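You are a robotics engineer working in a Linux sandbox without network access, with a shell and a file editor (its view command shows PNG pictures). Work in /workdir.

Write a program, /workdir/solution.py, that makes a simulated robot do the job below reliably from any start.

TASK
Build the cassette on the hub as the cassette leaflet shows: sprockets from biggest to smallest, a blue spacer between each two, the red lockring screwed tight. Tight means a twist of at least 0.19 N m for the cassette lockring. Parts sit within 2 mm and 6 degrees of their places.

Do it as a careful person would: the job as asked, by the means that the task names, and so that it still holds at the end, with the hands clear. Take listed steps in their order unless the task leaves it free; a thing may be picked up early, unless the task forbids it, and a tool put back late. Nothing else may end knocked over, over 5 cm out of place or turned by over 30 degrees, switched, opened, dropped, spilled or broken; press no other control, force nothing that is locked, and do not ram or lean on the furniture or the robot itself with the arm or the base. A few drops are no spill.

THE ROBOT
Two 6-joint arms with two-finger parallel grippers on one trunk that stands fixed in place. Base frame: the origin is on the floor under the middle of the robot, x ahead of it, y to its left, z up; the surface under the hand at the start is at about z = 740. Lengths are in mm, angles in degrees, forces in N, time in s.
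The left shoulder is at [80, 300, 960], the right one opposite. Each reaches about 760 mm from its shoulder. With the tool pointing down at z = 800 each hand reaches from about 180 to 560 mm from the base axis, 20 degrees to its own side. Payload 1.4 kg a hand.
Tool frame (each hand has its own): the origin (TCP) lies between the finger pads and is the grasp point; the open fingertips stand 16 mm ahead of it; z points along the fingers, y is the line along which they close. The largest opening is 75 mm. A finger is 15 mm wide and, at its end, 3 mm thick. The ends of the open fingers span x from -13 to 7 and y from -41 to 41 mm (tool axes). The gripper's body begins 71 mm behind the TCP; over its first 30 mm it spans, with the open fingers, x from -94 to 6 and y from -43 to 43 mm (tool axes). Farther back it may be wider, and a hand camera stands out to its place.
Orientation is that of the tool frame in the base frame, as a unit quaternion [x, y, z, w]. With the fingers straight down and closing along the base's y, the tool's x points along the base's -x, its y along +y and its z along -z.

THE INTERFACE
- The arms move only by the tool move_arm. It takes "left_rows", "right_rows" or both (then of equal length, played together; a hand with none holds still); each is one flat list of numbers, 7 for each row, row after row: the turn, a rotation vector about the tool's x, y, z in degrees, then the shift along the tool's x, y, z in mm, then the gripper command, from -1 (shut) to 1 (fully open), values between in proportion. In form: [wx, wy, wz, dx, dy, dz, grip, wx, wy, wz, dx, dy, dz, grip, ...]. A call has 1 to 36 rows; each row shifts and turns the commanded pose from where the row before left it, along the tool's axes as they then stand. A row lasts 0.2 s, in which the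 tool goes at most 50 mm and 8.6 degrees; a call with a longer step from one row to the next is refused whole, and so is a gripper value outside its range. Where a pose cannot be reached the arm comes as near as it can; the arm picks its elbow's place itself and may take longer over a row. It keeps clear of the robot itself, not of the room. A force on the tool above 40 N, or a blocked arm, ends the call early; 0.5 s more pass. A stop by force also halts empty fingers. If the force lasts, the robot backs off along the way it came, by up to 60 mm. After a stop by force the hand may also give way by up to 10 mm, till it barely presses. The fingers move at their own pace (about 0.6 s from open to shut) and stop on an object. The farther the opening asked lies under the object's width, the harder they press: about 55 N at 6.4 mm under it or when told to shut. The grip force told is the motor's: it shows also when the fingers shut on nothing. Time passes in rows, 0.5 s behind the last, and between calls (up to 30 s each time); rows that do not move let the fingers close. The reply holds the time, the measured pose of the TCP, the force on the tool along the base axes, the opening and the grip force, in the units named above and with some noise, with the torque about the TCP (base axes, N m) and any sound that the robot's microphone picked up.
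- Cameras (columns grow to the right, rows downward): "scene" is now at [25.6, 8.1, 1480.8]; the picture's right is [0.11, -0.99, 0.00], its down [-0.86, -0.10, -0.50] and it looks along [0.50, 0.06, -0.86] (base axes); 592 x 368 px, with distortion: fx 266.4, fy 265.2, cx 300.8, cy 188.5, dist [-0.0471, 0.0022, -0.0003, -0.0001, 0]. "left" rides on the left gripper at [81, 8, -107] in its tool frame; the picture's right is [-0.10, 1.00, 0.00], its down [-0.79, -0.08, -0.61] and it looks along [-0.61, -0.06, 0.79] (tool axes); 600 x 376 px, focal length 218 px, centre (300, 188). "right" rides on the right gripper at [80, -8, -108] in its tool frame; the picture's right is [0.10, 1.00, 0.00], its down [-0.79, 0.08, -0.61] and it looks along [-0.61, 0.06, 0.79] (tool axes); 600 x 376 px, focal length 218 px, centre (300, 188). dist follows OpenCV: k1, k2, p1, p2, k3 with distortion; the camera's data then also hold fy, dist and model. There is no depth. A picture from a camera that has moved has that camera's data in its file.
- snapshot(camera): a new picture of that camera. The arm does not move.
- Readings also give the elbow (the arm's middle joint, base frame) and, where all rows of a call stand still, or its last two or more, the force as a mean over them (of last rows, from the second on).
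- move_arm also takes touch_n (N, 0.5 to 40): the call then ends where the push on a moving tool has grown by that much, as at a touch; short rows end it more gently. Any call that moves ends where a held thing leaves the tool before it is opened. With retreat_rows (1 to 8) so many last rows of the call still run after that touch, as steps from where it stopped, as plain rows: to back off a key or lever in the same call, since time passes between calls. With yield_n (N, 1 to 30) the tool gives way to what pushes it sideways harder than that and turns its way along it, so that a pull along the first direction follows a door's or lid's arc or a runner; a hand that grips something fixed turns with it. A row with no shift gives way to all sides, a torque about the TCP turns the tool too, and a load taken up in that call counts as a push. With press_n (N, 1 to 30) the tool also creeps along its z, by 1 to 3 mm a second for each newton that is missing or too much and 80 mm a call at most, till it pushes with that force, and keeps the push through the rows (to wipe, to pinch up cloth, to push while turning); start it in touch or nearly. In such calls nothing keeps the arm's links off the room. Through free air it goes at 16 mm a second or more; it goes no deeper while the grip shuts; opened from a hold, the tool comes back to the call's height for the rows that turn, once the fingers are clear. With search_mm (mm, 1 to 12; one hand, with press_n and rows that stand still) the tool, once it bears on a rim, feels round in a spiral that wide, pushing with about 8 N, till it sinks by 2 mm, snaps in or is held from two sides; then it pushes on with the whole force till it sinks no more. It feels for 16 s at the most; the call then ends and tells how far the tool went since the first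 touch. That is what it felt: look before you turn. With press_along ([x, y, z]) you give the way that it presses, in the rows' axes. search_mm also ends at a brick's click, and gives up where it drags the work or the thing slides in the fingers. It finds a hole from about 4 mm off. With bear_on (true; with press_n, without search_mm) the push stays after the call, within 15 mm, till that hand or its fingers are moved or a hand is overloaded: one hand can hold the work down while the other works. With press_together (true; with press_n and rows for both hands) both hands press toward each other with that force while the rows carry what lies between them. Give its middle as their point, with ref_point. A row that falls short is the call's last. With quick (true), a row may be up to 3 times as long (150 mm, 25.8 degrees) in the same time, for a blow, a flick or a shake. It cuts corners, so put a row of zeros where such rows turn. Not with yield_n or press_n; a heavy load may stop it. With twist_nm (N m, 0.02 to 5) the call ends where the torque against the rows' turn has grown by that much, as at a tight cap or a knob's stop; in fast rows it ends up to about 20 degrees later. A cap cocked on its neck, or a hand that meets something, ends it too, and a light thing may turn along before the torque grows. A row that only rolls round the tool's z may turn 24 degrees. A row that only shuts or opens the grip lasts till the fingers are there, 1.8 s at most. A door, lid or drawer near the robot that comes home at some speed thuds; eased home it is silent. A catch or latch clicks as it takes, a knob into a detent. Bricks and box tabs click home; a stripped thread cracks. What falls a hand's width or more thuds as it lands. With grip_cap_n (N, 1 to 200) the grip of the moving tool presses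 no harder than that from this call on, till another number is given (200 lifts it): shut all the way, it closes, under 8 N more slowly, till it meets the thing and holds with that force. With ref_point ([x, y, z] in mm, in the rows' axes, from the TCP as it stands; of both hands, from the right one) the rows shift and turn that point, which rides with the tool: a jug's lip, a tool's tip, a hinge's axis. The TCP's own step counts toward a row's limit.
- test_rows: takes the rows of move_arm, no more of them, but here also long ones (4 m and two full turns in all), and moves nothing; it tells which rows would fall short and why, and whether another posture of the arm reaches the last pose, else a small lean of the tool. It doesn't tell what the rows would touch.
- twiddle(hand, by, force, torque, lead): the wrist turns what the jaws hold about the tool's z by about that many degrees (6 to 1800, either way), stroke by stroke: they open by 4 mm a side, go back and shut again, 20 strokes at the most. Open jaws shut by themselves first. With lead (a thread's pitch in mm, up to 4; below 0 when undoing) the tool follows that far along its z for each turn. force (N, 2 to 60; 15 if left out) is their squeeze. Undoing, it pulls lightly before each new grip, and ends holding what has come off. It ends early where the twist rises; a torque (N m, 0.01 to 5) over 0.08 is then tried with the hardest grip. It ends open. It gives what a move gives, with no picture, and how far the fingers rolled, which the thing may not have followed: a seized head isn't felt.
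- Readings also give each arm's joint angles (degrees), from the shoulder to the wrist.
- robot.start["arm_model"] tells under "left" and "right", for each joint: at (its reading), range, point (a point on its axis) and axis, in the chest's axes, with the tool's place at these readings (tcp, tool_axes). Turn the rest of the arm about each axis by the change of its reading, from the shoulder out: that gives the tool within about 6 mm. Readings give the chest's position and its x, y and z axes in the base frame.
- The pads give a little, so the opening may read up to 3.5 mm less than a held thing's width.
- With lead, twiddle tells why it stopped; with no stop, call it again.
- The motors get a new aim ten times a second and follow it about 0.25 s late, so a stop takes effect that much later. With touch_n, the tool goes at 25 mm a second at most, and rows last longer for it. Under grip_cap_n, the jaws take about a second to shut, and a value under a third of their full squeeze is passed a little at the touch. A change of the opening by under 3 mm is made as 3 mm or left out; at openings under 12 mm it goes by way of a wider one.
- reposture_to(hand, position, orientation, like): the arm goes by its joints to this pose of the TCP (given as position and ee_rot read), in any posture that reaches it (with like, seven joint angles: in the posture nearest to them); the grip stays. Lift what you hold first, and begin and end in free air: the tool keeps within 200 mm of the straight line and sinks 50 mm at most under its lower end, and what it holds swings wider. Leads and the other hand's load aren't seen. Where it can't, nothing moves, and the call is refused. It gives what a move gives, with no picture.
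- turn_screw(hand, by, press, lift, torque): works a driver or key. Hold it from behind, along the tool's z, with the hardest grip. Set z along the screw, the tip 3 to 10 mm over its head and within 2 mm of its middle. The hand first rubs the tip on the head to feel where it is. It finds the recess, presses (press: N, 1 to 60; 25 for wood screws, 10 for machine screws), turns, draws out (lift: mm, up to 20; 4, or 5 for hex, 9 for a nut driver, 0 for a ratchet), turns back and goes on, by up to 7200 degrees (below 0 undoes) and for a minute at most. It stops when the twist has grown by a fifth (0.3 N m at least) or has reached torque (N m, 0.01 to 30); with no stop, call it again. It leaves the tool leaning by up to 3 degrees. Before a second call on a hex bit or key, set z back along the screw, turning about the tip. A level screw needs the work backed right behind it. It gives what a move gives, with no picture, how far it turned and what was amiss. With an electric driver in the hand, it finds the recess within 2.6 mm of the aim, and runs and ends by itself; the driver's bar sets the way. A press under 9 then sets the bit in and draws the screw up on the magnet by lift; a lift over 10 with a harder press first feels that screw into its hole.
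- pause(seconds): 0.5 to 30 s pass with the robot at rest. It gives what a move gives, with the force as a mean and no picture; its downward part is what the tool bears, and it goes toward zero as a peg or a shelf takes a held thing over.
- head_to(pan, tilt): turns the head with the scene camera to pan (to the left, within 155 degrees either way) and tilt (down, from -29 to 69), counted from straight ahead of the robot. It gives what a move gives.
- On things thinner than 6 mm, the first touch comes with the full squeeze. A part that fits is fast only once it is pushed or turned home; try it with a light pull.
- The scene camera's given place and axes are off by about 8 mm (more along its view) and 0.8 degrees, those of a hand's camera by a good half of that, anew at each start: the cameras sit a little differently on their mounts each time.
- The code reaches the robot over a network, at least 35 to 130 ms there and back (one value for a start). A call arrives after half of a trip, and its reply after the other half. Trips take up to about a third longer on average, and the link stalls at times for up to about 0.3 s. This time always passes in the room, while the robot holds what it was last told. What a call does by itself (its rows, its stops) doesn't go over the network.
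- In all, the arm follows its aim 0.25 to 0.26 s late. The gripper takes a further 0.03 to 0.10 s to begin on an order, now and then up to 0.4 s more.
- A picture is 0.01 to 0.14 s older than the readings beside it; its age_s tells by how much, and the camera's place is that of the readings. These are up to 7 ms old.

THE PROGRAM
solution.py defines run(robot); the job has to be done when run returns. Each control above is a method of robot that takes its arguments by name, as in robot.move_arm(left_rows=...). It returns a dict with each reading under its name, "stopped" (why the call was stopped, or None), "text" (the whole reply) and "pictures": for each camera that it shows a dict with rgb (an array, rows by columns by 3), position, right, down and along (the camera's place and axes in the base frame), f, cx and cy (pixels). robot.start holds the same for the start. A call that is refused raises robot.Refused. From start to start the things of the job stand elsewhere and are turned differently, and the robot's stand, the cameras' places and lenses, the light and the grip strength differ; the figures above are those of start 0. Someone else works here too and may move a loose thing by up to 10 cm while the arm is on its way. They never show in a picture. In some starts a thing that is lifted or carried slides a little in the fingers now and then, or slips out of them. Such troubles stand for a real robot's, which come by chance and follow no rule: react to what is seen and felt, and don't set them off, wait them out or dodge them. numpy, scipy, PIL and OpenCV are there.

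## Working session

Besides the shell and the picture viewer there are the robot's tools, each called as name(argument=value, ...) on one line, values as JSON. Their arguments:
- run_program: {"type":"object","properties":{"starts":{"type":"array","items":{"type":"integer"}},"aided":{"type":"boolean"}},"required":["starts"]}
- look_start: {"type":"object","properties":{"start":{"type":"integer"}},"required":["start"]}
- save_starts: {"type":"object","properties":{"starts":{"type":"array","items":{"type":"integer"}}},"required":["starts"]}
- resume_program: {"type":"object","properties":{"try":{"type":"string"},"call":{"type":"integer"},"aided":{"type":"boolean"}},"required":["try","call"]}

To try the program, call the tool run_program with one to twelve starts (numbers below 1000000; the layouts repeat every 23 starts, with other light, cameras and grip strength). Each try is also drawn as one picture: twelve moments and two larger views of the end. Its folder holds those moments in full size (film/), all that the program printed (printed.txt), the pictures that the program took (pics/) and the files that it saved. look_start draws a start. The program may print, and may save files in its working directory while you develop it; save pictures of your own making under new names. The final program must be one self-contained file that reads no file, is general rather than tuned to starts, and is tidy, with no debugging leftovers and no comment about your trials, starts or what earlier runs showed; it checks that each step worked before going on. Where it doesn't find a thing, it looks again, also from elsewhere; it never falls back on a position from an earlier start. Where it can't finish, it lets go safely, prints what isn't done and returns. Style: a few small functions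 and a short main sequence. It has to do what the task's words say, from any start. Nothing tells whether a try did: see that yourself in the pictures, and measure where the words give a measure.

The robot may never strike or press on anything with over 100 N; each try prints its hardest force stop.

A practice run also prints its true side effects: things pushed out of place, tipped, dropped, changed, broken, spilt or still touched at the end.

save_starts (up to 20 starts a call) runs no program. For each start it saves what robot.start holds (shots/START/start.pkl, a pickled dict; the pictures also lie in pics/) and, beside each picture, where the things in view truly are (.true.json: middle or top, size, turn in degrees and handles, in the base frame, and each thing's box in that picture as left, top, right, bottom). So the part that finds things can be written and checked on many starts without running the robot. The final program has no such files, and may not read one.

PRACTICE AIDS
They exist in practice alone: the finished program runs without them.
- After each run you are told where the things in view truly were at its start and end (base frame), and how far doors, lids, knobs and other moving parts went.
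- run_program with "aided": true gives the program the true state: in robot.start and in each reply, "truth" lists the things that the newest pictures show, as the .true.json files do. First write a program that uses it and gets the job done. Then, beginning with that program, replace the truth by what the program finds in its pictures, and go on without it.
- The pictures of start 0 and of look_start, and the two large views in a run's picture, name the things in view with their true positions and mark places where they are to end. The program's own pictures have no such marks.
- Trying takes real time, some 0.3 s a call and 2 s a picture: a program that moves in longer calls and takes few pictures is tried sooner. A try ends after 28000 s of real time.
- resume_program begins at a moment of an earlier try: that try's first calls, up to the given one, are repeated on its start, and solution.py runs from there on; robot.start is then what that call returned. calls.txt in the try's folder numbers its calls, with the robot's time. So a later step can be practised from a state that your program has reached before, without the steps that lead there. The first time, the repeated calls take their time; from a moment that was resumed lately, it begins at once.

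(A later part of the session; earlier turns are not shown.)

View /workdir/v/a.png

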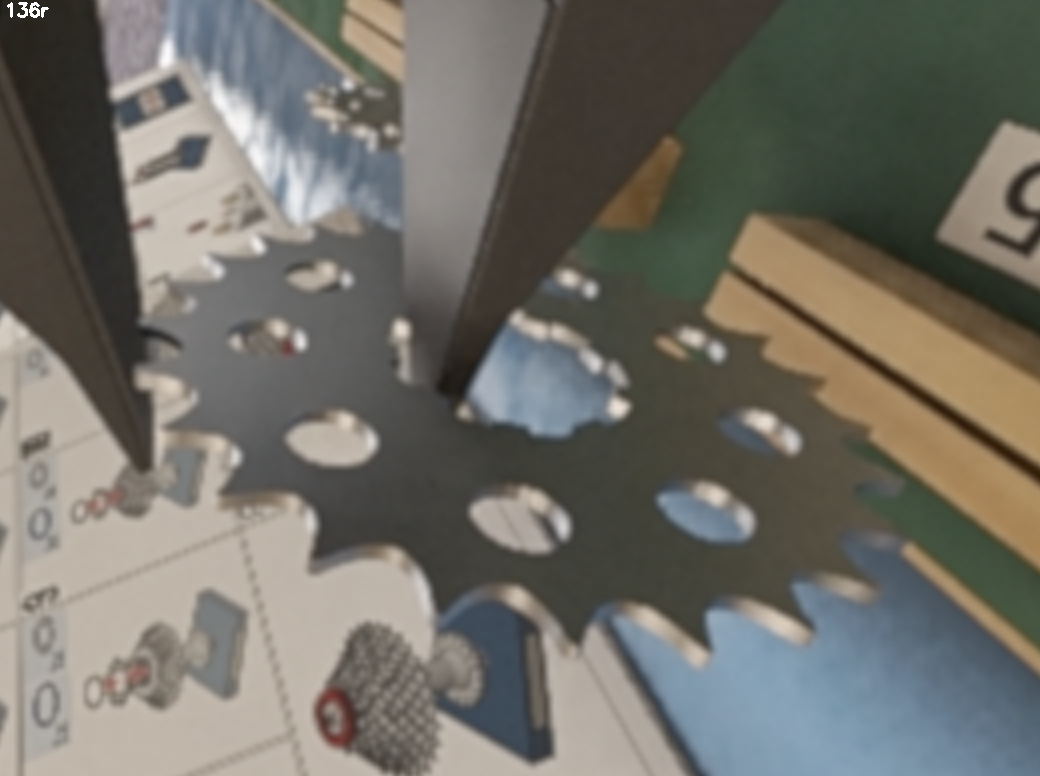

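```bash
cd /workdir && ls -la src && wc -l src/* && cat mk.sh
```

```text
total 92
drwxr-xr-x 2 agent agent  4096 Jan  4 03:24 .
drwxr-xr-x 9 agent agent  4096 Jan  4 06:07 ..
-rw-r--r-- 1 agent agent  3525 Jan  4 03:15 a_kin.py
-rw-r--r-- 1 agent agent 10011 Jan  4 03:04 b_vision.py
-rw-r--r-- 1 agent agent  4534 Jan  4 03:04 c_scene.py
-rw-r--r-- 1 agent agent  1873 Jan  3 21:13 d_track.py
-rw-r--r-- 1 agent agent  7515 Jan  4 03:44 e_arm.py
-rw-r--r-- 1 agent agent 10063 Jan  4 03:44 f_bench.py
-rw-r--r-- 1 agent agent 23334 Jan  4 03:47 g_task.py
-rw-r--r-- 1 agent agent  7121 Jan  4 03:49 z_dev.py
-rw-r--r-- 1 agent agent   337 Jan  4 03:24 z_modes.py
   95 src/a_kin.py
  192 src/b_vision.py
   74 src/c_scene.py
   42 src/d_track.py
  152 src/e_arm.py
  200 src/f_bench.py
  519 src/g_task.py
  103 src/z_dev.py
    4 src/z_modes.py
 1381 total
cat src/[a-z]_*.py > solution.py && python3 -c "import ast;ast.parse(open('solution.py').read())"
```

```bash
cd /workdir && cat src/a_kin.py src/b_vision.py src/c_scene.py src/d_track.py
```

```text
from collections import namedtuple
from itertools import islice, product

import cv2
import numpy as np
from scipy.spatial.transform import Rotation

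X, Y, Z = np.eye(3)
inv, norm = np.linalg.inv, np.linalg.norm


# ---------------------------------------------------------------- frames

def turn(vector):
    """The 4x4 frame turned by a rotation vector in degrees."""
    frame = np.eye(4)
    frame[:3, :3] = cv2.Rodrigues(np.radians(np.asarray(vector, float)))[0]
    return frame


def shift(x, y, z):
    frame = np.eye(4)
    frame[:3, 3] = x, y, z
    return frame


def nudge(six):
    return shift(*six[3:]) @ turn(six[:3])


def difference(a, b):
    """The turn and the shift that lead from frame a to frame b, in a's axes."""
    step = inv(a) @ b
    return np.r_[Rotation.from_matrix(step[:3, :3]).as_rotvec(degrees=True), step[:3, 3]]


def between(a, b, count):
    """Evenly spaced frames from after a up to b."""
    return [a @ nudge(difference(a, b) * (k + 1) / count) for k in range(count)]


# ---------------------------------------------------------------- arm kinematics

SIDE = {"left": 1, "right": -1}
LINKS = [(Z, (20, 0, 0)), (Y, (0, 0, 264)), (Y, (0, 0, 252.24)), (Y, (0, 0, 74)), (-X, (0, 0, 0)), (Z, (44, 0, 166.1))]
LIMITS = np.array([[-140, 140], [-88, 118], [12, 161], [-74.2, 101.8], [-88, 88], [-118, 118]])


def chain(hand, joints):
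    """The frame in front of each joint, and last the tool's."""
    frames = [shift(60, 300 * SIDE[hand], 960)]
    for angle, (axis, link) in zip(joints, LINKS):
        frames.append(frames[-1] @ turn(axis * angle) @ shift(*link))
    return np.array(frames)


def leverage(frames, levers):
    """The torque about each joint of a unit weight at the end of its lever."""
    axes = np.array([frame[:3, :3] @ axis for frame, (axis, _) in zip(frames, LINKS)])
    return levers[:, 0] * axes[:, 1] - levers[:, 1] * axes[:, 0]


def joints_for(hand, tool):
    """The joint angles for a tool frame; the elbow's is negative by the missing reach."""
    wrist = (tool @ [-44, 0, -166.1, 1])[:3] - [60, 300 * SIDE[hand], 960]
    swing = np.arctan2(wrist[1], wrist[0])
    axes = (turn(-Z * np.degrees(swing)) @ tool)[:3, :3]
    dip = np.arctan2(-axes[2, 2], axes[0, 2])
    out, up = norm(wrist[:2]) - 20 - 74 * np.cos(dip), wrist[2] + 74 * np.sin(dip)
    upper, fore, span = 264, 252.24, np.hypot(out, up)
    elbow = np.arccos(np.clip((span ** 2 - upper ** 2 - fore ** 2) / (2 * upper * fore), -1, 1))
    shoulder = np.arctan2(out, up) - np.arctan2(fore * np.sin(elbow), upper + fore * np.cos(elbow))
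    level = np.array([-np.sin(dip), 0, -np.cos(dip)])
    roll = np.arctan2(-level @ axes[:, 1], level @ axes[:, 0])
    joints = np.degrees([swing, shoulder, elbow, dip + np.pi / 2 - shoulder - elbow, np.arcsin(axes[1, 2]), roll])
    joints[2] -= max(0, span - upper - fore)
    return joints


def in_range(joints):
    """The joints brought into their ranges; an elbow that is too straight is bent without lowering the wrist."""
    bend = np.clip(LIMITS[2, 0] - joints[2], 0, LIMITS[2, 0])
    return (joints - bend * np.array([0, .5, 0, .5, 0, 0])).clip(*LIMITS.T)


def read_tool(reply, hand):
    frame = shift(*reply[hand + "_position"])
    frame[:3, :3] = Rotation.from_quat(reply[hand + "_ee_rot"]).as_matrix()
    return frame


def camera_frame(picture):
    frame = shift(*picture["position"])
    frame[:3, :3] = Rotation.from_matrix(np.transpose([picture["right"], picture["down"], picture["along"]])).as_matrix()
    return frame


# ---------------------------------------------------------------- edge models
# An edge model has a row for each point: its place, the edge's direction (the thing lies to the left,
# seen from above), the thing's half thickness there, and the thing's tone.

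ANY, GREEN, BLUE, RED, LIGHT = range(5)


def edges(points, directions, tone=ANY, half=0.):
    directions = np.broadcast_to(directions, points.shape)
    return np.c_[points, directions / norm(directions, axis=1)[:, None], np.tile([half, tone], (len(points), 1))]


def polyline(corners, spacing, tone=ANY, half=0.):
    corners, lines = np.array(corners, float), []
    for a, b in zip(corners, corners[1:]):
        count = max(1, round(norm(b - a) / spacing))
        lines.append(edges(a + np.outer((np.arange(count) + .5) / count, b - a), b - a, tone, half))
    return np.vstack(lines)


def rectangle(x, y, z, half_x, half_y, spacing, tone=ANY, half=0.):
    signs = (1, 1), (-1, 1), (-1, -1), (1, -1), (1, 1)
    return polyline([(x + a * half_x, y + b * half_y, z) for a, b in signs], spacing, tone, half)


def polar(radius, degrees):
    angle = np.radians(degrees)
    return np.stack([radius * np.cos(angle), radius * np.sin(angle), 0 * angle], -1)


def circle(centre, radius, count, tone=ANY, half=0.):
    angle = np.arange(count) * 360 / count
    return edges(centre + polar(radius, angle), polar(1, angle + 90), tone, half)


def hole(model):
    return model * [1, 1, 1, -1, -1, -1, 1, 1]


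def ring_model(outer, inner, half, tone):
    return np.vstack([circle(0, outer, 48, tone, half), hole(circle(0, inner, 40, tone, half))])


def lockring_model():
    return np.vstack([circle(0, 21.1, 48, RED, 4.6), circle(Z * 4.6, 21.1, 24), hole(circle(Z * 4.6, 13.2, 32))])


def sprocket_model(teeth):
    pitch = 6.35 / np.sin(np.pi / teeth)
    flank, tooth = (a.ravel() for a in np.meshgrid([-.75, -.4, 0, .4, .75], np.arange(teeth)))
    outline = [polar(pitch - 4 + 7.2 * abs(t) ** 2.3, (tooth + .5 + t / 2) * 360 / teeth) for t in (flank, flank + .01)]
    tabs = np.arange(9) * 40.
    model = [edges(outline[0], outline[1] - outline[0])]
    for radius, angle, way in (15.9, 0, -90), (16.8, 8, 0), (17.95, 20, -90), (16.8, 32, 180):
        model.append(edges(polar(radius, tabs + angle), polar(1, tabs + angle + way)))
    if teeth > 17:
        size = min(5.5, .67 * teeth - 9.5)
        model += [hole(circle(centre, size, 8)) for centre in polar(pitch / 2 + 9.85, tabs)]
    return np.vstack(model) + .9 * np.eye(8)[2]


def finger_model(hand):
    front = [(6, 37.3, 16), (6, 39.7, 16), (6, 44.4, -10.2), (7.5, 60.4, -52.3)]
    back = [(-6, 37.3, 16), (-12.55, 37.3, 10.3), (-39.4, 38.8, -20.15)]
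    lines = [np.multiply(line, (1, side, 1)) for line in (front, back) for side in (1, -1)]
    lines += [[(7.5, -60.4, -52.3), (7.5, -60.4, -60.7), (-20, -60.4, -60.7)], [(7.5, 9, -62.44), (7.5, 28, -62.44)]]
    return np.vstack([polyline(np.multiply(line, (1, SIDE[hand], 1)), 2.5) for line in lines])


def place(frame, points):
    return points @ frame[:3, :3].T + frame[:3, 3]


def moved(frame, model):
    return np.c_[place(frame, model[:, :3]), model[:, 3:6] @ frame[:3, :3].T, model[:, 6:]]


# ---------------------------------------------------------------- fitting models to a picture

Fit = namedtuple("Fit", "merit share nudge information")


def tones(rgb):
    """How green, blue, red and light each pixel is."""
    r, g, b = np.moveaxis(rgb, -1, 0)
    total = r + g + b + 30
    shares = (g - np.maximum(r, .9 * b)) / total * 25 - .4, (b - np.maximum(r, g)) / total * 12 - .9, (r - np.maximum(g, b)) / total * 8 - 1.2
    return [share.clip(0, 1) for share in shares] + [np.log(total)]


def slope(image):
    return (cv2.Sobel(image, -1, 1, 0) + 1j * cv2.Sobel(image, -1, 0, 1)) / 8


def spread_out(field, blur):
    """Blur a complex image so that a thin line keeps its height."""
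    real, imaginary = (cv2.GaussianBlur(np.float32(part), (0, 0), blur) for part in (field.real, field.imag))
    return (real + 1j * imaginary) * float(2.5 * np.hypot(blur, 1))


class View:
    """A hand camera's picture. Pixels are complex numbers: column + 1j * row."""

    def __init__(self, picture):
        self.light = cv2.GaussianBlur(np.float32(picture["rgb"]) ** 2, (0, 0), .6)
        self.rgb = np.sqrt(self.light)
        self.focal, self.centre = picture["f"], complex(picture["cx"] - .5, picture["cy"] - .5)
        self.inside = np.pad(np.ones(np.subtract(self.rgb.shape[:2], 8), bool), 4)
        colour = slope(self.rgb)
        fields = [(colour ** 2).sum(-1) / ((abs(colour) ** 2).sum(-1) + 40) / 3] + [slope(t) for t in tones(self.rgb)]
        self.fields = {blur: np.stack([spread_out(field, blur) for field in fields]) for blur in (6, 3, 1.5, .7)}

    def pixel(self, points):
        return self.centre + self.focal * (points[..., 0] + 1j * points[..., 1]) / np.maximum(points[..., 2], 5)

    def index(self, pixels):
        rows, columns = self.inside.shape
        return (pixels.imag + .5).astype(int).clip(0, rows - 1), (pixels.real + .5).astype(int).clip(0, columns - 1)

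    def project(self, model, frame):
        """The visible edge points: pixels, inward normals, their motion for a nudge of the frame, tones."""
        points, eye = model[:, :3].copy(), inv(frame)[:3, 3]
        outward = np.cross(model[:, 3:6], Z)
        points[:, 2] += model[:, 6] * np.sign(((points - eye) * outward).sum(1) * (eye[2] - points[:, 2]))
        seen = place(frame, points)
        pixels = self.pixel(seen)
        along = self.pixel(place(frame, points + .01 * model[:, 3:6])) - pixels
        normals = -1j * np.exp(1j * np.angle(along)) * np.where(eye[2] < points[:, 2], -1, 1)
        motion = np.stack([self.pixel(place(frame @ nudge(step), points)) - pixels for step in np.eye(6) * .01]) * 100
        visible = np.flatnonzero((seen[:, 2] > 20) & self.inside[self.index(pixels)])
        return pixels[visible], normals[visible], motion[:, visible], model[visible, 7].astype(int)

    def nearest_edges(self, pixels, normals, tone, reach):
        """How far along each normal the best edge lies, and its strength from 0 to 1."""
        steps = np.arange(-reach - 1, reach + 1.01, .5)
        probes = pixels[:, None] + normals[:, None] * steps
        profile = cv2.remap(self.light, np.float32(probes.real), np.float32(probes.imag), cv2.INTER_CUBIC, borderMode=cv2.BORDER_REPLICATE)
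        rise = norm(profile[:, 2:] - profile[:, :-2], axis=-1) / np.sqrt(4 * abs(profile).mean((1, 2))[:, None] + 100)
        before, at, after, steps = rise[:, :-2], rise[:, 1:-1], rise[:, 2:], steps[2:-2]
        agreement = self.agreement(probes[:, 2:-2], normals[:, None], tone[:, None], 1.5).clip(0)
        peaks = np.where((at >= before) & (at >= after), at, 0)
        best = np.arange(len(pixels)), (np.sqrt(peaks) * agreement * np.exp(-.5 * (steps / reach) ** 2)).argmax(1)
        offset = steps[best[1]] + (.25 * (before - after) / np.minimum(before - 2 * at + after, -1e-6))[best].clip(-.5, .5)
        return offset, (peaks[best] / 12).clip(0, 1) * (agreement[best] * 4).clip(0, 1)

    def agreement(self, pixels, normals, tone, blur):
        return (self.fields[blur][(tone, *self.index(pixels))] * np.where(tone == ANY, normals ** 2, normals).conj()).real

    def guesses(self, model, frame, spread):
        """Promising nudges of the frame, from a random search that goes from blurred to sharp edges."""
        pixels, normals, motion, tone = self.project(model, frame)
        random, stiffness = np.random.default_rng(0), inv(spread)
        metric = (motion @ motion.conj().T).real / max(1, len(pixels))

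        def score(nudges, blur):
            fit = self.agreement(pixels + nudges @ motion, normals, tone, blur).clip(-1, 1).sum(-1) / max(1, len(pixels))
            return fit - .004 * (nudges @ stiffness * nudges).sum(-1)

        blurs = [blur for blur in self.fields if blur < 1 + .5 * np.sqrt(np.trace(metric @ spread))]
        pool = random.multivariate_normal(np.zeros(6), 2 * spread, 1500 * len(blurs))
        pool = pool[np.argsort(-score(pool, blurs[0]))[:24]]
        for blur in np.repeat(blurs, 4):
            steps = random.multivariate_normal(np.zeros(6), inv(4 * stiffness + 5 * metric / blur ** 2), (len(pool), 25))
            steps[:, 0] = 0
            pool += steps[np.arange(len(pool)), score(pool[:, None] + steps, blur).argmax(1)]
        return [np.zeros(6), *pool[np.argsort(-score(pool, blurs[-1]))[:6]]]

    def refine(self, model, frame, spread, guess):
        """Pull the model onto the nearest edges. Bright things look swollen, which must not count as nearness."""
        stiffness = inv(spread)
        for reach in 4, 3, 2, 2, 1.5:
            pixels, normals, motion, tone = self.project(model, frame @ nudge(guess))
            if len(pixels) < 8:
                return Fit(-np.inf, 0, guess, np.zeros((6, 6)))
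            offset, strength = self.nearest_edges(pixels, normals, tone, reach)
            across, step, swell = (motion * normals.conj()).real, np.zeros(6), 0
            for _ in range(4):
                weight = strength / (1 + ((offset - swell - step @ across) / (.4 * reach)) ** 2) ** 2
                mean = weight / (weight.sum() + 1)
                pull = (across - (across @ mean)[:, None]) * weight * 10 / (1 + weight.sum() / 60)
                step = np.linalg.solve(pull @ across.T + stiffness, pull @ offset - stiffness @ guess)
                swell = np.clip((offset - step @ across) @ mean, -.4, .4)
            guess = guess + step
        share = weight.sum() / (len(pixels) + 10)
        return Fit(share - .003 * guess @ stiffness @ guess, share, guess, pull @ across.T)

    def fit(self, model, frame, spread):
        """Fit a model that is expected at frame (in the camera's frame), give or take the covariance spread."""
        fits = [self.refine(model, frame, spread, guess) for guess in self.guesses(model, frame, spread)]
        return max(fits, key=lambda fit: fit.merit)


# ---------------------------------------------------------------- the kit
# Places are given in the board's frame: x away from the robot, y to the left, z as in the base frame.

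TABLE_TOP, BOARD_TOP, LEAFLETS = 740, 752, 120
SLOTS = {28: 0, 25: 248, 23: -459, 21: -218, 19: 126, 17: -336}
PEGS = {15: 175.3, 14: 267.3, 13: 85.2}
SPACER_PEGS = [(x, -244 - 75 * k) for x in (-151, -76) for k in range(4)]
ALL_PEGS = np.array(SPACER_PEGS + [(-113.7, y) for y in (4, *PEGS.values())])
MAT = (-76.5, -114, BOARD_TOP, 106.25, 421.75)
LABELS = [(-29.15, y) for y in SLOTS.values()] + [(-163.8, y) for y in PEGS.values()]
BOARD = np.vstack([rectangle(*MAT, 10, GREEN)]
                  + [hole(rectangle(x, y, BOARD_TOP + .3, 9.1, 17.1, 6.5, GREEN)) for x, y in LABELS]
                  + [circle((x, y, 765.5), 15.85, 16, LIGHT) for x, y in SPACER_PEGS])
HUB_PLACE = shift(-126.1, -114.7, 0)
SEAT, SPLINE_TOP, THREAD_TOP, ABOVE_HUB = 848.5, 886.7, 894.9, 920
HUB_OUTLINE = [(787, 12), (790, 27), (840, 12), (842.5, 27), (SEAT, 20.5), (SPLINE_TOP, 16.8), (THREAD_TOP, 12.1), (899, 4.6)]
HUB = np.vstack([rectangle(0, 0, 762.2, 47.5, 59.1, 6, half=8.8), circle(Z * 789.1, 26.8, 40, half=1.6),
                 circle(Z * 841.1, 26.8, 48, half=1.3), circle(Z * 890.5, 12.05, 48, half=4.3),
                 hole(circle(Z * 896.6, 4.7, 16, LIGHT, -1.75))])


def in_box(points, middle, half, margin):
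    return (abs(points - middle) < np.add(half, margin)).all(-1)


def in_hub(points, outline, margin):
    """Which points (hub frame) lie in a body of revolution, given as (top, radius) from the bottom up."""
    tops, radii = np.transpose(outline)
    height, distance = points[..., 2:], norm(points[..., :2], axis=-1, keepdims=True)
    return ((height < tops + margin) & (height > np.r_[0, tops[:-1]] - abs(margin)) & (distance < radii + margin)).any(-1)


def in_hand(points, opening, margin):
    """Which points (tool frame) lie in the fingers, the gripper's body or its camera."""
    x, y, z = points[..., 0], abs(points[..., 1]), points[..., 2]
    heights = -62, -52, -10, 10, 16
    fingers = ((abs(z + 23) < 39 + margin) & (x < 6.5 + margin) & (x > np.interp(z, heights, (-80, -70, -31, -13, -6)) - margin)
               & (y > opening / 2 - margin) & (y < opening / 2 + np.interp(z, heights, (23, 23, 7, 3.5, 2.4)) + margin))
    boxes = ((-43, 0, -78), (51, max(50, opening / 2 + 24), 17)), ((-44, 0, -145), (38, 38, 55)), ((55, 0, -118), (55, 32, 27))
    return fingers | np.any([in_box(points, *box, margin) for box in boxes], 0)


def hand_points(opening):
    """Points spread over the hand, in the tool's frame."""
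    grid = np.stack(np.meshgrid(np.arange(-93, 111, 12.6), np.linspace(-1, 1, 9) * max(49, opening / 2 + 23), np.arange(-63, -200, -14.)), -1).reshape(-1, 3)
    outline = [(6, 23, -62), (6, 7, -10), (6, 1, 16), (-6, 1, 16), (-39, 1, -20), (-80, 10, -55), (-94, 23, -62)]
    finger = polyline(np.add(outline, (0, opening / 2, 0)), 4)[:, :3]
    return np.vstack([grid[in_hand(grid, opening, 0)], finger, finger * (1, -1, 1)])


def scene_pixels(picture, points):
    axes = np.array([picture["right"], picture["down"], picture["along"]])
    seen = (points - picture["position"]) @ axes.T
    flat = (seen[..., :2] / np.maximum(seen[..., 2:], 1)).clip(-2, 2)
    k1, k2 = picture.get("dist", (0, 0))[:2]
    square = (flat ** 2).sum(-1, keepdims=True)
    focal = picture["f"], picture.get("fy", picture["f"])
    return np.float32(flat * (1 + k1 * square + k2 * square ** 2) * focal + (picture["cx"] - .5, picture["cy"] - .5))


def find_board(picture):
    """The board's frame in the base frame, from the green mat in a scene picture, and how well it matches."""
    green = tones(cv2.GaussianBlur(np.float32(picture["rgb"]), (0, 0), .7))[0]
    grid = np.stack(np.meshgrid(np.arange(100, 850, 4.), np.arange(-800, 800, 4.), BOARD_TOP, indexing="ij"), -1)[:, :, 0]
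    template = np.pad(np.pad(np.full((47, 205), .1, np.float32), 3, constant_values=1), 3, constant_values=-1)
    found = []
    for yaw in np.arange(-30, 30.1, .5):
        points = place(turn(Z * yaw), grid)
        match = cv2.matchTemplate(cv2.remap(green, scene_pixels(picture, points), None, cv2.INTER_LINEAR), template, cv2.TM_CCORR)
        x, y, _ = points[tuple(np.add(np.unravel_index(match.argmax(), match.shape), np.array(template.shape) // 2))]
        found.append((shift(x, y, 0) @ turn(Z * yaw) @ shift(-MAT[0], -MAT[1], 0), match.max() / template.clip(0).sum()))
    return max(found, key=lambda entry: entry[1])


# ---------------------------------------------------------------- keeping track of things

class Belief:
    """A Kalman filter over named blocks of numbers."""

    def __init__(self):
        self.mean, self.covariance, self.blocks = np.zeros(0), np.zeros((0, 0)), {}

    def __getitem__(self, name):
        return self.mean[self.blocks[name]]

    def forget(self, name, sigma, keep=0.):
        """Let a block go back toward zero, give or take sigma."""
        if name not in self.blocks:
            self.blocks[name] = len(self.mean) + np.arange(len(sigma))
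            self.mean, self.covariance = np.pad(self.mean, (0, len(sigma))), np.pad(self.covariance, (0, len(sigma)))
        scale = np.ones(len(self.mean))
        scale[self.blocks[name]] = keep
        self.mean *= scale
        self.covariance *= np.outer(scale, scale)
        self.loosen(name, np.multiply(sigma, np.sqrt(1 - keep ** 2)))

    def loosen(self, name, sigma):
        self.covariance[self.blocks[name], self.blocks[name]] += np.square(sigma)

    def match(self, view, model, frame_of, enough):
        """Fit a model expected at frame_of() and learn from it if enough of its edges are there."""
        frame, slopes = frame_of(), np.zeros((6, len(self.mean)))
        for i in range(len(self.mean)):
            self.mean[i] += .001
            slopes[:, i] = difference(frame, frame_of()) / .001
            self.mean[i] -= .001
        spread = slopes @ self.covariance @ slopes.T + np.diag([1e-5] * 3 + [.01] * 3)
        fit = view.fit(model, frame, spread)
        if fit.share >= enough:
            gain = self.covariance @ slopes.T @ inv(spread)
            self.mean += gain @ fit.nudge
            self.covariance -= gain @ (spread - inv(inv(spread) + fit.information)) @ gain.T
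            self.covariance = (self.covariance + self.covariance.T) / 2
        return fit
```

```bash
cd /workdir && cat src/e_arm.py src/f_bench.py
```

```text
# ---------------------------------------------------------------- one arm

class Trouble(Exception):
    """A step did not work."""


PLAY = np.array([.2, .08, .1, .15, .2, .2])
FRICTION = np.array([.25, .65, .35, .5, .35, .35])
STIFFNESS = np.array([1400, 1400, 1400, 175, 175, 175])


def loads(hand, joints):
    """What the error of each joint's reading may depend on: nothing, gravity, its direction, the angle."""
    frames = chain(hand, joints)
    centres = np.vstack([frames[1:6, :3, 3], place(frames[6], np.array([-30, 0, -100]))])
    masses = np.triu(np.tile([0, 1, .8, .4, 0, .8], (6, 1)))
    torque = leverage(frames, masses @ centres - masses.sum(1)[:, None] * frames[:6, :3, 3]) / (800, 800, 500, 150, 60, 30)
    return np.array([np.ones(6), torque, np.tanh(15 * torque), joints / 90])


class Arm:
    """Moves a hand in the board's frame, allowing for joint friction and for the errors of its readings."""

    def __init__(self, robot, hand, belief):
        self.robot, self.hand, self.belief = robot, hand, belief
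        self.command = read_tool(robot.start, hand)
        self.mount = self.given_mount = inv(self.command) @ camera_frame(robot.start["pictures"][hand])
        self.joints = joints_for(hand, self.command)
        self.lead = np.array([FRICTION, -FRICTION])
        self.weight = 0
        self.asked = self.opening = robot.start[hand + "_gripper_width"]
        self.start_over(np.eye(4))
        self.note(self.command)

    def start_over(self, board):
        """Forget the errors that were learnt, and go by the board's rough frame in the base frame."""
        self.shoulder = inv(board) @ chain(self.hand, [])[0]
        self.belief.forget((self.hand, "base"), [.5, .5, 1, 15, 15, 3])
        self.belief.forget((self.hand, "joints"), np.repeat([1.5, .5, .15, .4], 6))
        self.belief.forget((self.hand, "tip"), [.4, .4, .4, 1.5, 1.5, 2])
        self.belief.forget((self.hand, "play"), PLAY)

    def note(self, reading):
        joints = joints_for(self.hand, reading)
        self.belief.forget((self.hand, "play"), PLAY, .97 * np.exp(-abs(joints - self.joints) / (.5, 8, 8, 8, 2, 2)))
        self.joints, self.loads = joints, loads(self.hand, joints)

    def base(self):
        return self.shoulder @ nudge(self.belief[self.hand, "base"]) @ inv(chain(self.hand, [])[0])

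    def errors(self, load):
        return (self.belief[self.hand, "joints"].reshape(4, 6) * load).sum(0) + self.belief[self.hand, "play"]

    def tool(self, joints=None):
        """Where the tool truly is, now or at these joint readings."""
        true = self.joints + self.errors(self.loads) if joints is None else joints + self.errors(loads(self.hand, joints))
        return self.base() @ chain(self.hand, true)[-1] @ nudge(self.belief[self.hand, "tip"])

    def camera(self):
        return self.tool() @ self.mount

    def solve(self, tool):
        """The joint readings at which the tool truly is there."""
        true = joints_for(self.hand, inv(self.base()) @ tool @ inv(nudge(self.belief[self.hand, "tip"])))
        return true - self.errors(loads(self.hand, true))

    def give(self, joints, force):
        """How far ahead the joints must be commanded for the tool to push upward with a force."""
        frames = chain(self.hand, joints)
        return -force * leverage(frames, (frames[6] - frames[:6])[:, :3, 3]) / STIFFNESS

    def bearing(self, tool, force):
        """The joints to ask for so that the tool, held at this pose, pushes upward with a force."""
        joints = self.solve(tool)
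        return joints + self.give(joints, force)

    def slack(self, *tools):
        """How many degrees these poses stay inside the joints' ranges."""
        joints = np.array([self.solve(tool) for tool in tools])
        return np.minimum((joints - LIMITS[:, 0]) * (1, 1, .4, 1, 1, 1), LIMITS[:, 1] - joints).min()

    def send(self, aims, **options):
        rows = []
        for aim in aims:
            step = difference(self.command, aim)
            for frame in between(self.command, aim, int(max(norm(step[:3]) / 8.5, norm(step[3:]) / 49)) + 1):
                rows.append([*difference(self.command, frame), min(1, self.asked / 37.5 - 1)])
                self.command = frame
        for first in range(0, len(rows), 36):
            self.reply = self.robot.move_arm(**{self.hand + "_rows": np.ravel(rows[first:first + 36]).tolist()}, **options)
            self.note(read_tool(self.reply, self.hand))
            halt = self.reply["stopped"] or "out of reach" * ("out of reach" in self.reply["text"])
            for arm in self, self.other:
                arm.opening = self.reply[arm.hand + "_gripper_width"]
                if halt and (arm is self or arm.hand + " hand" in halt):
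                    arm.command = read_tool(self.reply, arm.hand)
            if halt:
                raise Trouble(f"the {self.hand} arm's move ended early ({halt})")

    def follow(self, path, free=True, **options):
        """Go through these joint readings, each joint commanded ahead by what its friction takes."""
        aims, way = [], np.zeros(6)
        for last, joints in zip([self.joints, *path], path):
            way = (way + (joints - last) / .1).clip(-1, 1)
            lead = self.lead.mean(0) + way * (self.lead[0] - self.lead[1]) / 2
            aims.append(chain(self.hand, in_range(joints + lead + self.give(joints, self.weight)))[-1])
        self.send(aims, **options)
        if free and self.joints[2] > 35:
            self.lead += [way == 1, way == -1] * (path[-1] - self.joints).clip(-.4, .4) * .4
            self.lead = self.lead.clip([FRICTION - .5, -FRICTION - .5], [FRICTION + .5, .5 - FRICTION])

    def glide(self, tool, pace=8, **options):
        """Move the tool in a straight line, so many millimetres a row."""
        step = difference(self.tool(), tool)
        count = int(max(norm(step[3:]), 3 * norm(step[:3])) / pace) + 1
        self.follow([self.solve(frame) for frame in between(self.tool(), tool, count)], **options)

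    def settle(self, tool, tolerance=1.2):
        for _ in range(4):
            if norm(difference(self.tool(), tool) * (.4, .4, .4, 1, 1, 1)) < tolerance:
                break
            self.glide(tool)
            if norm(difference(self.tool(), tool)[3:]) > 12:
                raise Trouble(f"the {self.hand} hand is held up")

    def grip(self, opening, force=100):
        self.asked = opening
        self.follow([self.joints] * 2, grip_cap_n=force)

    def let_go(self, gap):
        """Stop pushing, then open the fingers by a gap."""
        self.weight = 0
        self.follow([self.joints])
        self.grip(min(75, self.opening + gap))

    def lift(self, height):
        self.glide(shift(0, 0, height) @ self.tool(), free=False)

    def snapshot(self):
        return self.robot.snapshot(camera=self.hand)["pictures"][self.hand]

    def find_mount(self, pictures):
        """Place the camera on the hand by the open fingers, which stand still in all its pictures."""
        view = View(dict(pictures[0], rgb=np.mean([picture["rgb"] for picture in pictures], 0)))
        frames = [shift(0, 0, depth) @ inv(self.given_mount) for depth in range(-40, 41, 10)]
        fits = [view.fit(finger_model(self.hand), frame, np.diag([.3] * 3 + [25] * 3)) for frame in frames]
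        fit, frame = max(zip(fits, frames), key=lambda pair: pair[0].share)
        log('  mount', fit.share)
        if fit.share > .45:
            self.mount = inv(frame @ nudge(fit.nudge))


# ---------------------------------------------------------------- the parts and the bench

class Part:
    """A sprocket, a spacer or the lockring. Its frame has z along its axis."""

    def __init__(self, name, model, radius, half, home, teeth=0):
        self.name, self.model, self.radius, self.half, self.teeth = name, model, radius, half, teeth
        self.home, self.frame, self.tried = home, home, []
        self.wide = teeth in SLOTS
        self.width, self.depth = (radius - 15, 12) if self.wide else (2 * radius, 5.5)
        self.opening = min(75, self.width + 16)

    def contains(self, points, margin):
        distance = norm(points[..., :2], axis=-1)
        return (abs(points[..., 2]) < self.half + margin) & (distance < self.radius + margin) & (distance > (13 if self.half > 2 else 16) - margin)


def sprocket(teeth):
    radius = 6.35 / np.sin(np.pi / teeth) + 3.2
    if teeth in SLOTS:
        home = shift(0, SLOTS[teeth], 751.3 + radius) @ turn(Y * -90) @ turn(Z * 186.7)
    else:
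        home = shift(-113.7, PEGS[teeth], 763) @ turn(Z * (7 * teeth - 90))
    return Part(f"{teeth}-tooth sprocket", sprocket_model(teeth), radius, .9, home, teeth)


def cassette():
    """The sprockets, the spacers and the lockring in the leaflet's order."""
    spacers = [Part(f"spacer {k + 1}", ring_model(21.8, 18.25, 1.325, BLUE), 21.7, 1.325, shift(x, y, 763)) for k, (x, y) in enumerate(SPACER_PEGS)]
    sprockets = [sprocket(teeth) for teeth in sorted([*SLOTS, *PEGS], reverse=True)]
    lockring = Part("lockring", lockring_model(), 21.1, 4.5, shift(-113.7, 4, 760.8))
    spacers[-1].depth = sprockets[-1].depth = 3.5
    return [part for pair in zip(sprockets, spacers + [lockring]) for part in pair]


def pointing(point, heading, tilt):
    """The tool at a point, its fingers tilted from straight down toward the heading."""
    return shift(*point) @ turn(Z * heading) @ turn(Y * (180 - tilt))


def best(options):
    """The choice of the cheapest of (cost, choice) pairs."""
    cost, choice = min(options, key=lambda option: option[0], default=(np.inf, None))
    if cost > 1000:
        raise Trouble("no hand reaches there")
    return choice


def heading_of(vector):
    return np.degrees(np.arctan2(vector[1], vector[0]))


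SLIP = np.array([2.5, 7, 2.5, 2.5, .7, 2])
NUDGED = np.array([2, 2, 3, 2, 2, 1])


class Bench:
    """What is known of the board, the hub, the parts and both arms."""

    def __init__(self, robot):
        self.robot, self.belief = robot, Belief()
        self.arms = {hand: Arm(robot, hand, self.belief) for hand in SIDE}
        self.waiting, self.stack, self.part, self.holder = cassette(), [], None, None
        self.hub_model = HUB
        left, right = self.arms.values()
        left.other, right.other = right, left
        self.belief.forget("hub", [2, 4, 4])
        self.belief.forget("part", np.ones(6))

    def hub(self, z=0):
        yaw, x, y = self.belief["hub"]
        return HUB_PLACE @ shift(x, y, z) @ turn(Z * yaw)

    def stack_top(self):
        return SEAT + sum(2 * part.half for part in self.stack)

    def rest(self):
        """The height at which the part in work lies on top of the hub if it doesn't go on."""
        return self.part.half + (THREAD_TOP if self.part is self.waiting[-1] else SPLINE_TOP)

    def stack_up(self):
        """Count the part in work as seated; from now on its edges show where the hub is."""
        seat = shift(0, 0, self.stack_top() + self.part.half) @ turn(Z * heading_of((inv(self.hub()) @ self.pose())[:, 0]))
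        self.hub_model = np.vstack([self.hub_model, moved(seat, self.part.model)])
        self.stack.append(self.waiting.pop(0))
        self.part = None

    def pose(self):
        """The frame of the part in work."""
        part = self.part
        error = nudge(self.belief["part"])
        return self.holder.tool() @ error @ part.frame if self.holder else part.frame @ error

    def expect(self, part, frame, sigma, holder=None):
        self.part, self.holder, part.frame = part, holder, inv(holder.tool()) @ frame if holder else frame
        self.belief.forget("part", sigma)
        for arm in self.arms.values():
            arm.weight = (part.radius ** 2 - 17 ** 2) / 2500 * (arm is holder)

    def solid(self, points, margin, arms):
        """Which points lie in the hub, its jig, the slots, the pegs, the waiting parts or these arms' hands."""
        tops = SEAT + np.cumsum([2 * part.half for part in self.stack])
        outline = sorted(HUB_OUTLINE + [(top, part.radius) for top, part in zip(tops, self.stack)])
        local = place(inv(self.hub()), points)
        hit = in_hub(local, outline, margin) | in_box(local, (0, 0, 762), (47.5, 59, 9), margin)
        for y in SLOTS.values():
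            hit |= in_box(points, (0, y, 760), (10.8, 38, 8), margin)
        for part in self.waiting:
            if part is not self.part:
                hit |= part.contains(place(inv(part.frame), points), max(margin, .5))
        if margin > 0:
            low = points[..., 2] < 765.5 + margin
            hit[low] |= (norm(points[low][:, None, :2] - ALL_PEGS, axis=-1) < 16 + min(margin, 2)).any(-1)
            hit |= points[..., 0] > LEAFLETS
        for arm in arms:
            hit |= in_hand(place(inv(arm.tool()), points), arm.opening, max(margin, 1))
        return hit

    def visible(self, arm, model, frame):
        """Those edges of a thing that nothing known hides from this hand's camera."""
        points = place(frame, model[:, :3] + np.outer(abs(model[:, 6]), Z))
        sight = arm.camera()[:3, 3] - points
        rays = points[:, None] + sight[:, None] * np.linspace(.1, .85, 130)[:, None] ** 2
        hidden = self.solid(rays, -1, self.arms.values())
        if self.part and model is not self.part.model:
            hidden |= self.part.contains(place(inv(self.pose()), rays), .5)
        return model[~hidden.any(1)]

    def match(self, arm, view, model, frame_of, enough):
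        """The share of a thing's edges that the view shows; if it is enough, the belief follows them."""
        return self.belief.match(view, self.visible(arm, model, frame_of()), lambda: inv(arm.camera()) @ frame_of(), enough).share

    def look(self, arm, picture=None):
        """Take a picture, and place the hand by the board and the hub in it."""
        picture = picture or arm.snapshot()
        arm.note(camera_frame(picture) @ inv(arm.given_mount))
        view = View(picture)
        view.board_share = self.match(arm, view, BOARD, lambda: np.eye(4), .22)
        self.belief.loosen("hub", [.2, .4, .4])
        view.hub_share = self.match(arm, view, self.hub_model, self.hub, .25)
        return view

    def see(self, arm):
        """Look for the part in work where it is expected, then less and less strictly."""
        view = self.look(arm)
        for doubt, enough in (.25, .45), (1, .42), (2, .3 if self.part.teeth else .25):
            self.belief.loosen("part", doubt * (SLIP if self.holder else NUDGED))
            if self.match(arm, view, self.part.model, self.pose, enough) >= enough:
                return True
        return False

    def clear(self, arm, tool, margin, grasping=False):
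        """Whether the hand, with what it holds, has this much room at a pose."""
        part = self.part
        points = hand_points(part.opening if grasping else max(arm.opening, arm.asked))
        if part and self.holder is arm:
            points = np.vstack([points, place(part.frame, part.model[:, :3])])
        wrist = arm.base() @ chain(arm.hand, joints_for(arm.hand, inv(arm.base()) @ tool))[3]
        points = np.vstack([place(tool, points), place(wrist, np.array(list(product((-38, 0, 38), repeat=3))))])
        floor = np.where(in_box(points[:, :2], MAT[:2], MAT[3:], 4), BOARD_TOP, TABLE_TOP)
        if grasping:
            return not ((points[:, 2] < floor) | self.solid(points, margin, ())).any()
        if part and not self.holder and part.contains(place(inv(self.pose()), points), margin).any():
            return False
        return not ((points[:, 2] < floor + margin) | self.solid(points, margin, [arm.other])).any()

    def travel(self, arm, tool):
        """Go to a pose in an arch that is as low as the things in the way allow."""
        start, goal, ends = arm.joints, arm.solve(tool), np.array([arm.tool()[:3, 3], tool[:3, 3]])
        for room, rise in product((20, 8, 0), range(0, 201, 20)):
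            path = []
            for time in np.linspace(0, 1, int(max(abs(goal - start) / (3.5, 3.5, 3.5, 6, 6, 7)) + rise / 12) + 4)[1:]:
                share, arch = time ** 2 * (3 - 2 * time), np.sin(np.pi * time)
                frame = arm.tool(start + share * (goal - start))
                frame[:3, 3] = (1 - share, share) @ ends + Z * rise * arch
                path.append(in_range(arm.solve(frame)))
                if not self.clear(arm, arm.tool(path[-1]), 2 + min(room, abs(goal - start).max()) * arch ** 2):
                    break
            else:
                log('  travel', arm.hand[0], 'rise', rise, len(path))
                return arm.follow(path)
        raise Trouble(f"the {arm.hand} hand has no free way")

    def facing(self, arm, point, tilt, swing=0):
        """The tool at a point, tilted away from its shoulder."""
        return pointing(point, heading_of(point - arm.shoulder[:3, 3]) + swing, tilt)

    def park(self, arm):
        tool = self.facing(arm, place(arm.shoulder, np.array([275, 70 * SIDE[arm.hand], -20])), 15)
        if norm(difference(arm.tool(), tool)) > 20:
            self.travel(arm, tool)

    def watch(self, arm, point):
        """Bring a hand's camera as near to a point as is good for seeing it."""
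        arm.asked = 75
        poses = [(tilt + back / 2, self.facing(arm, point + Z * 75, tilt, SIDE[arm.hand] * -20) @ shift(40 + back / 2, 0, -15 - back))
                 for back, tilt in product(range(0, 180, 20), range(0, 50, 5))]
        self.travel(arm, best((cost, pose) for cost, pose in poses if arm.slack(pose) > 3 and self.clear(arm, pose, 8)))
```

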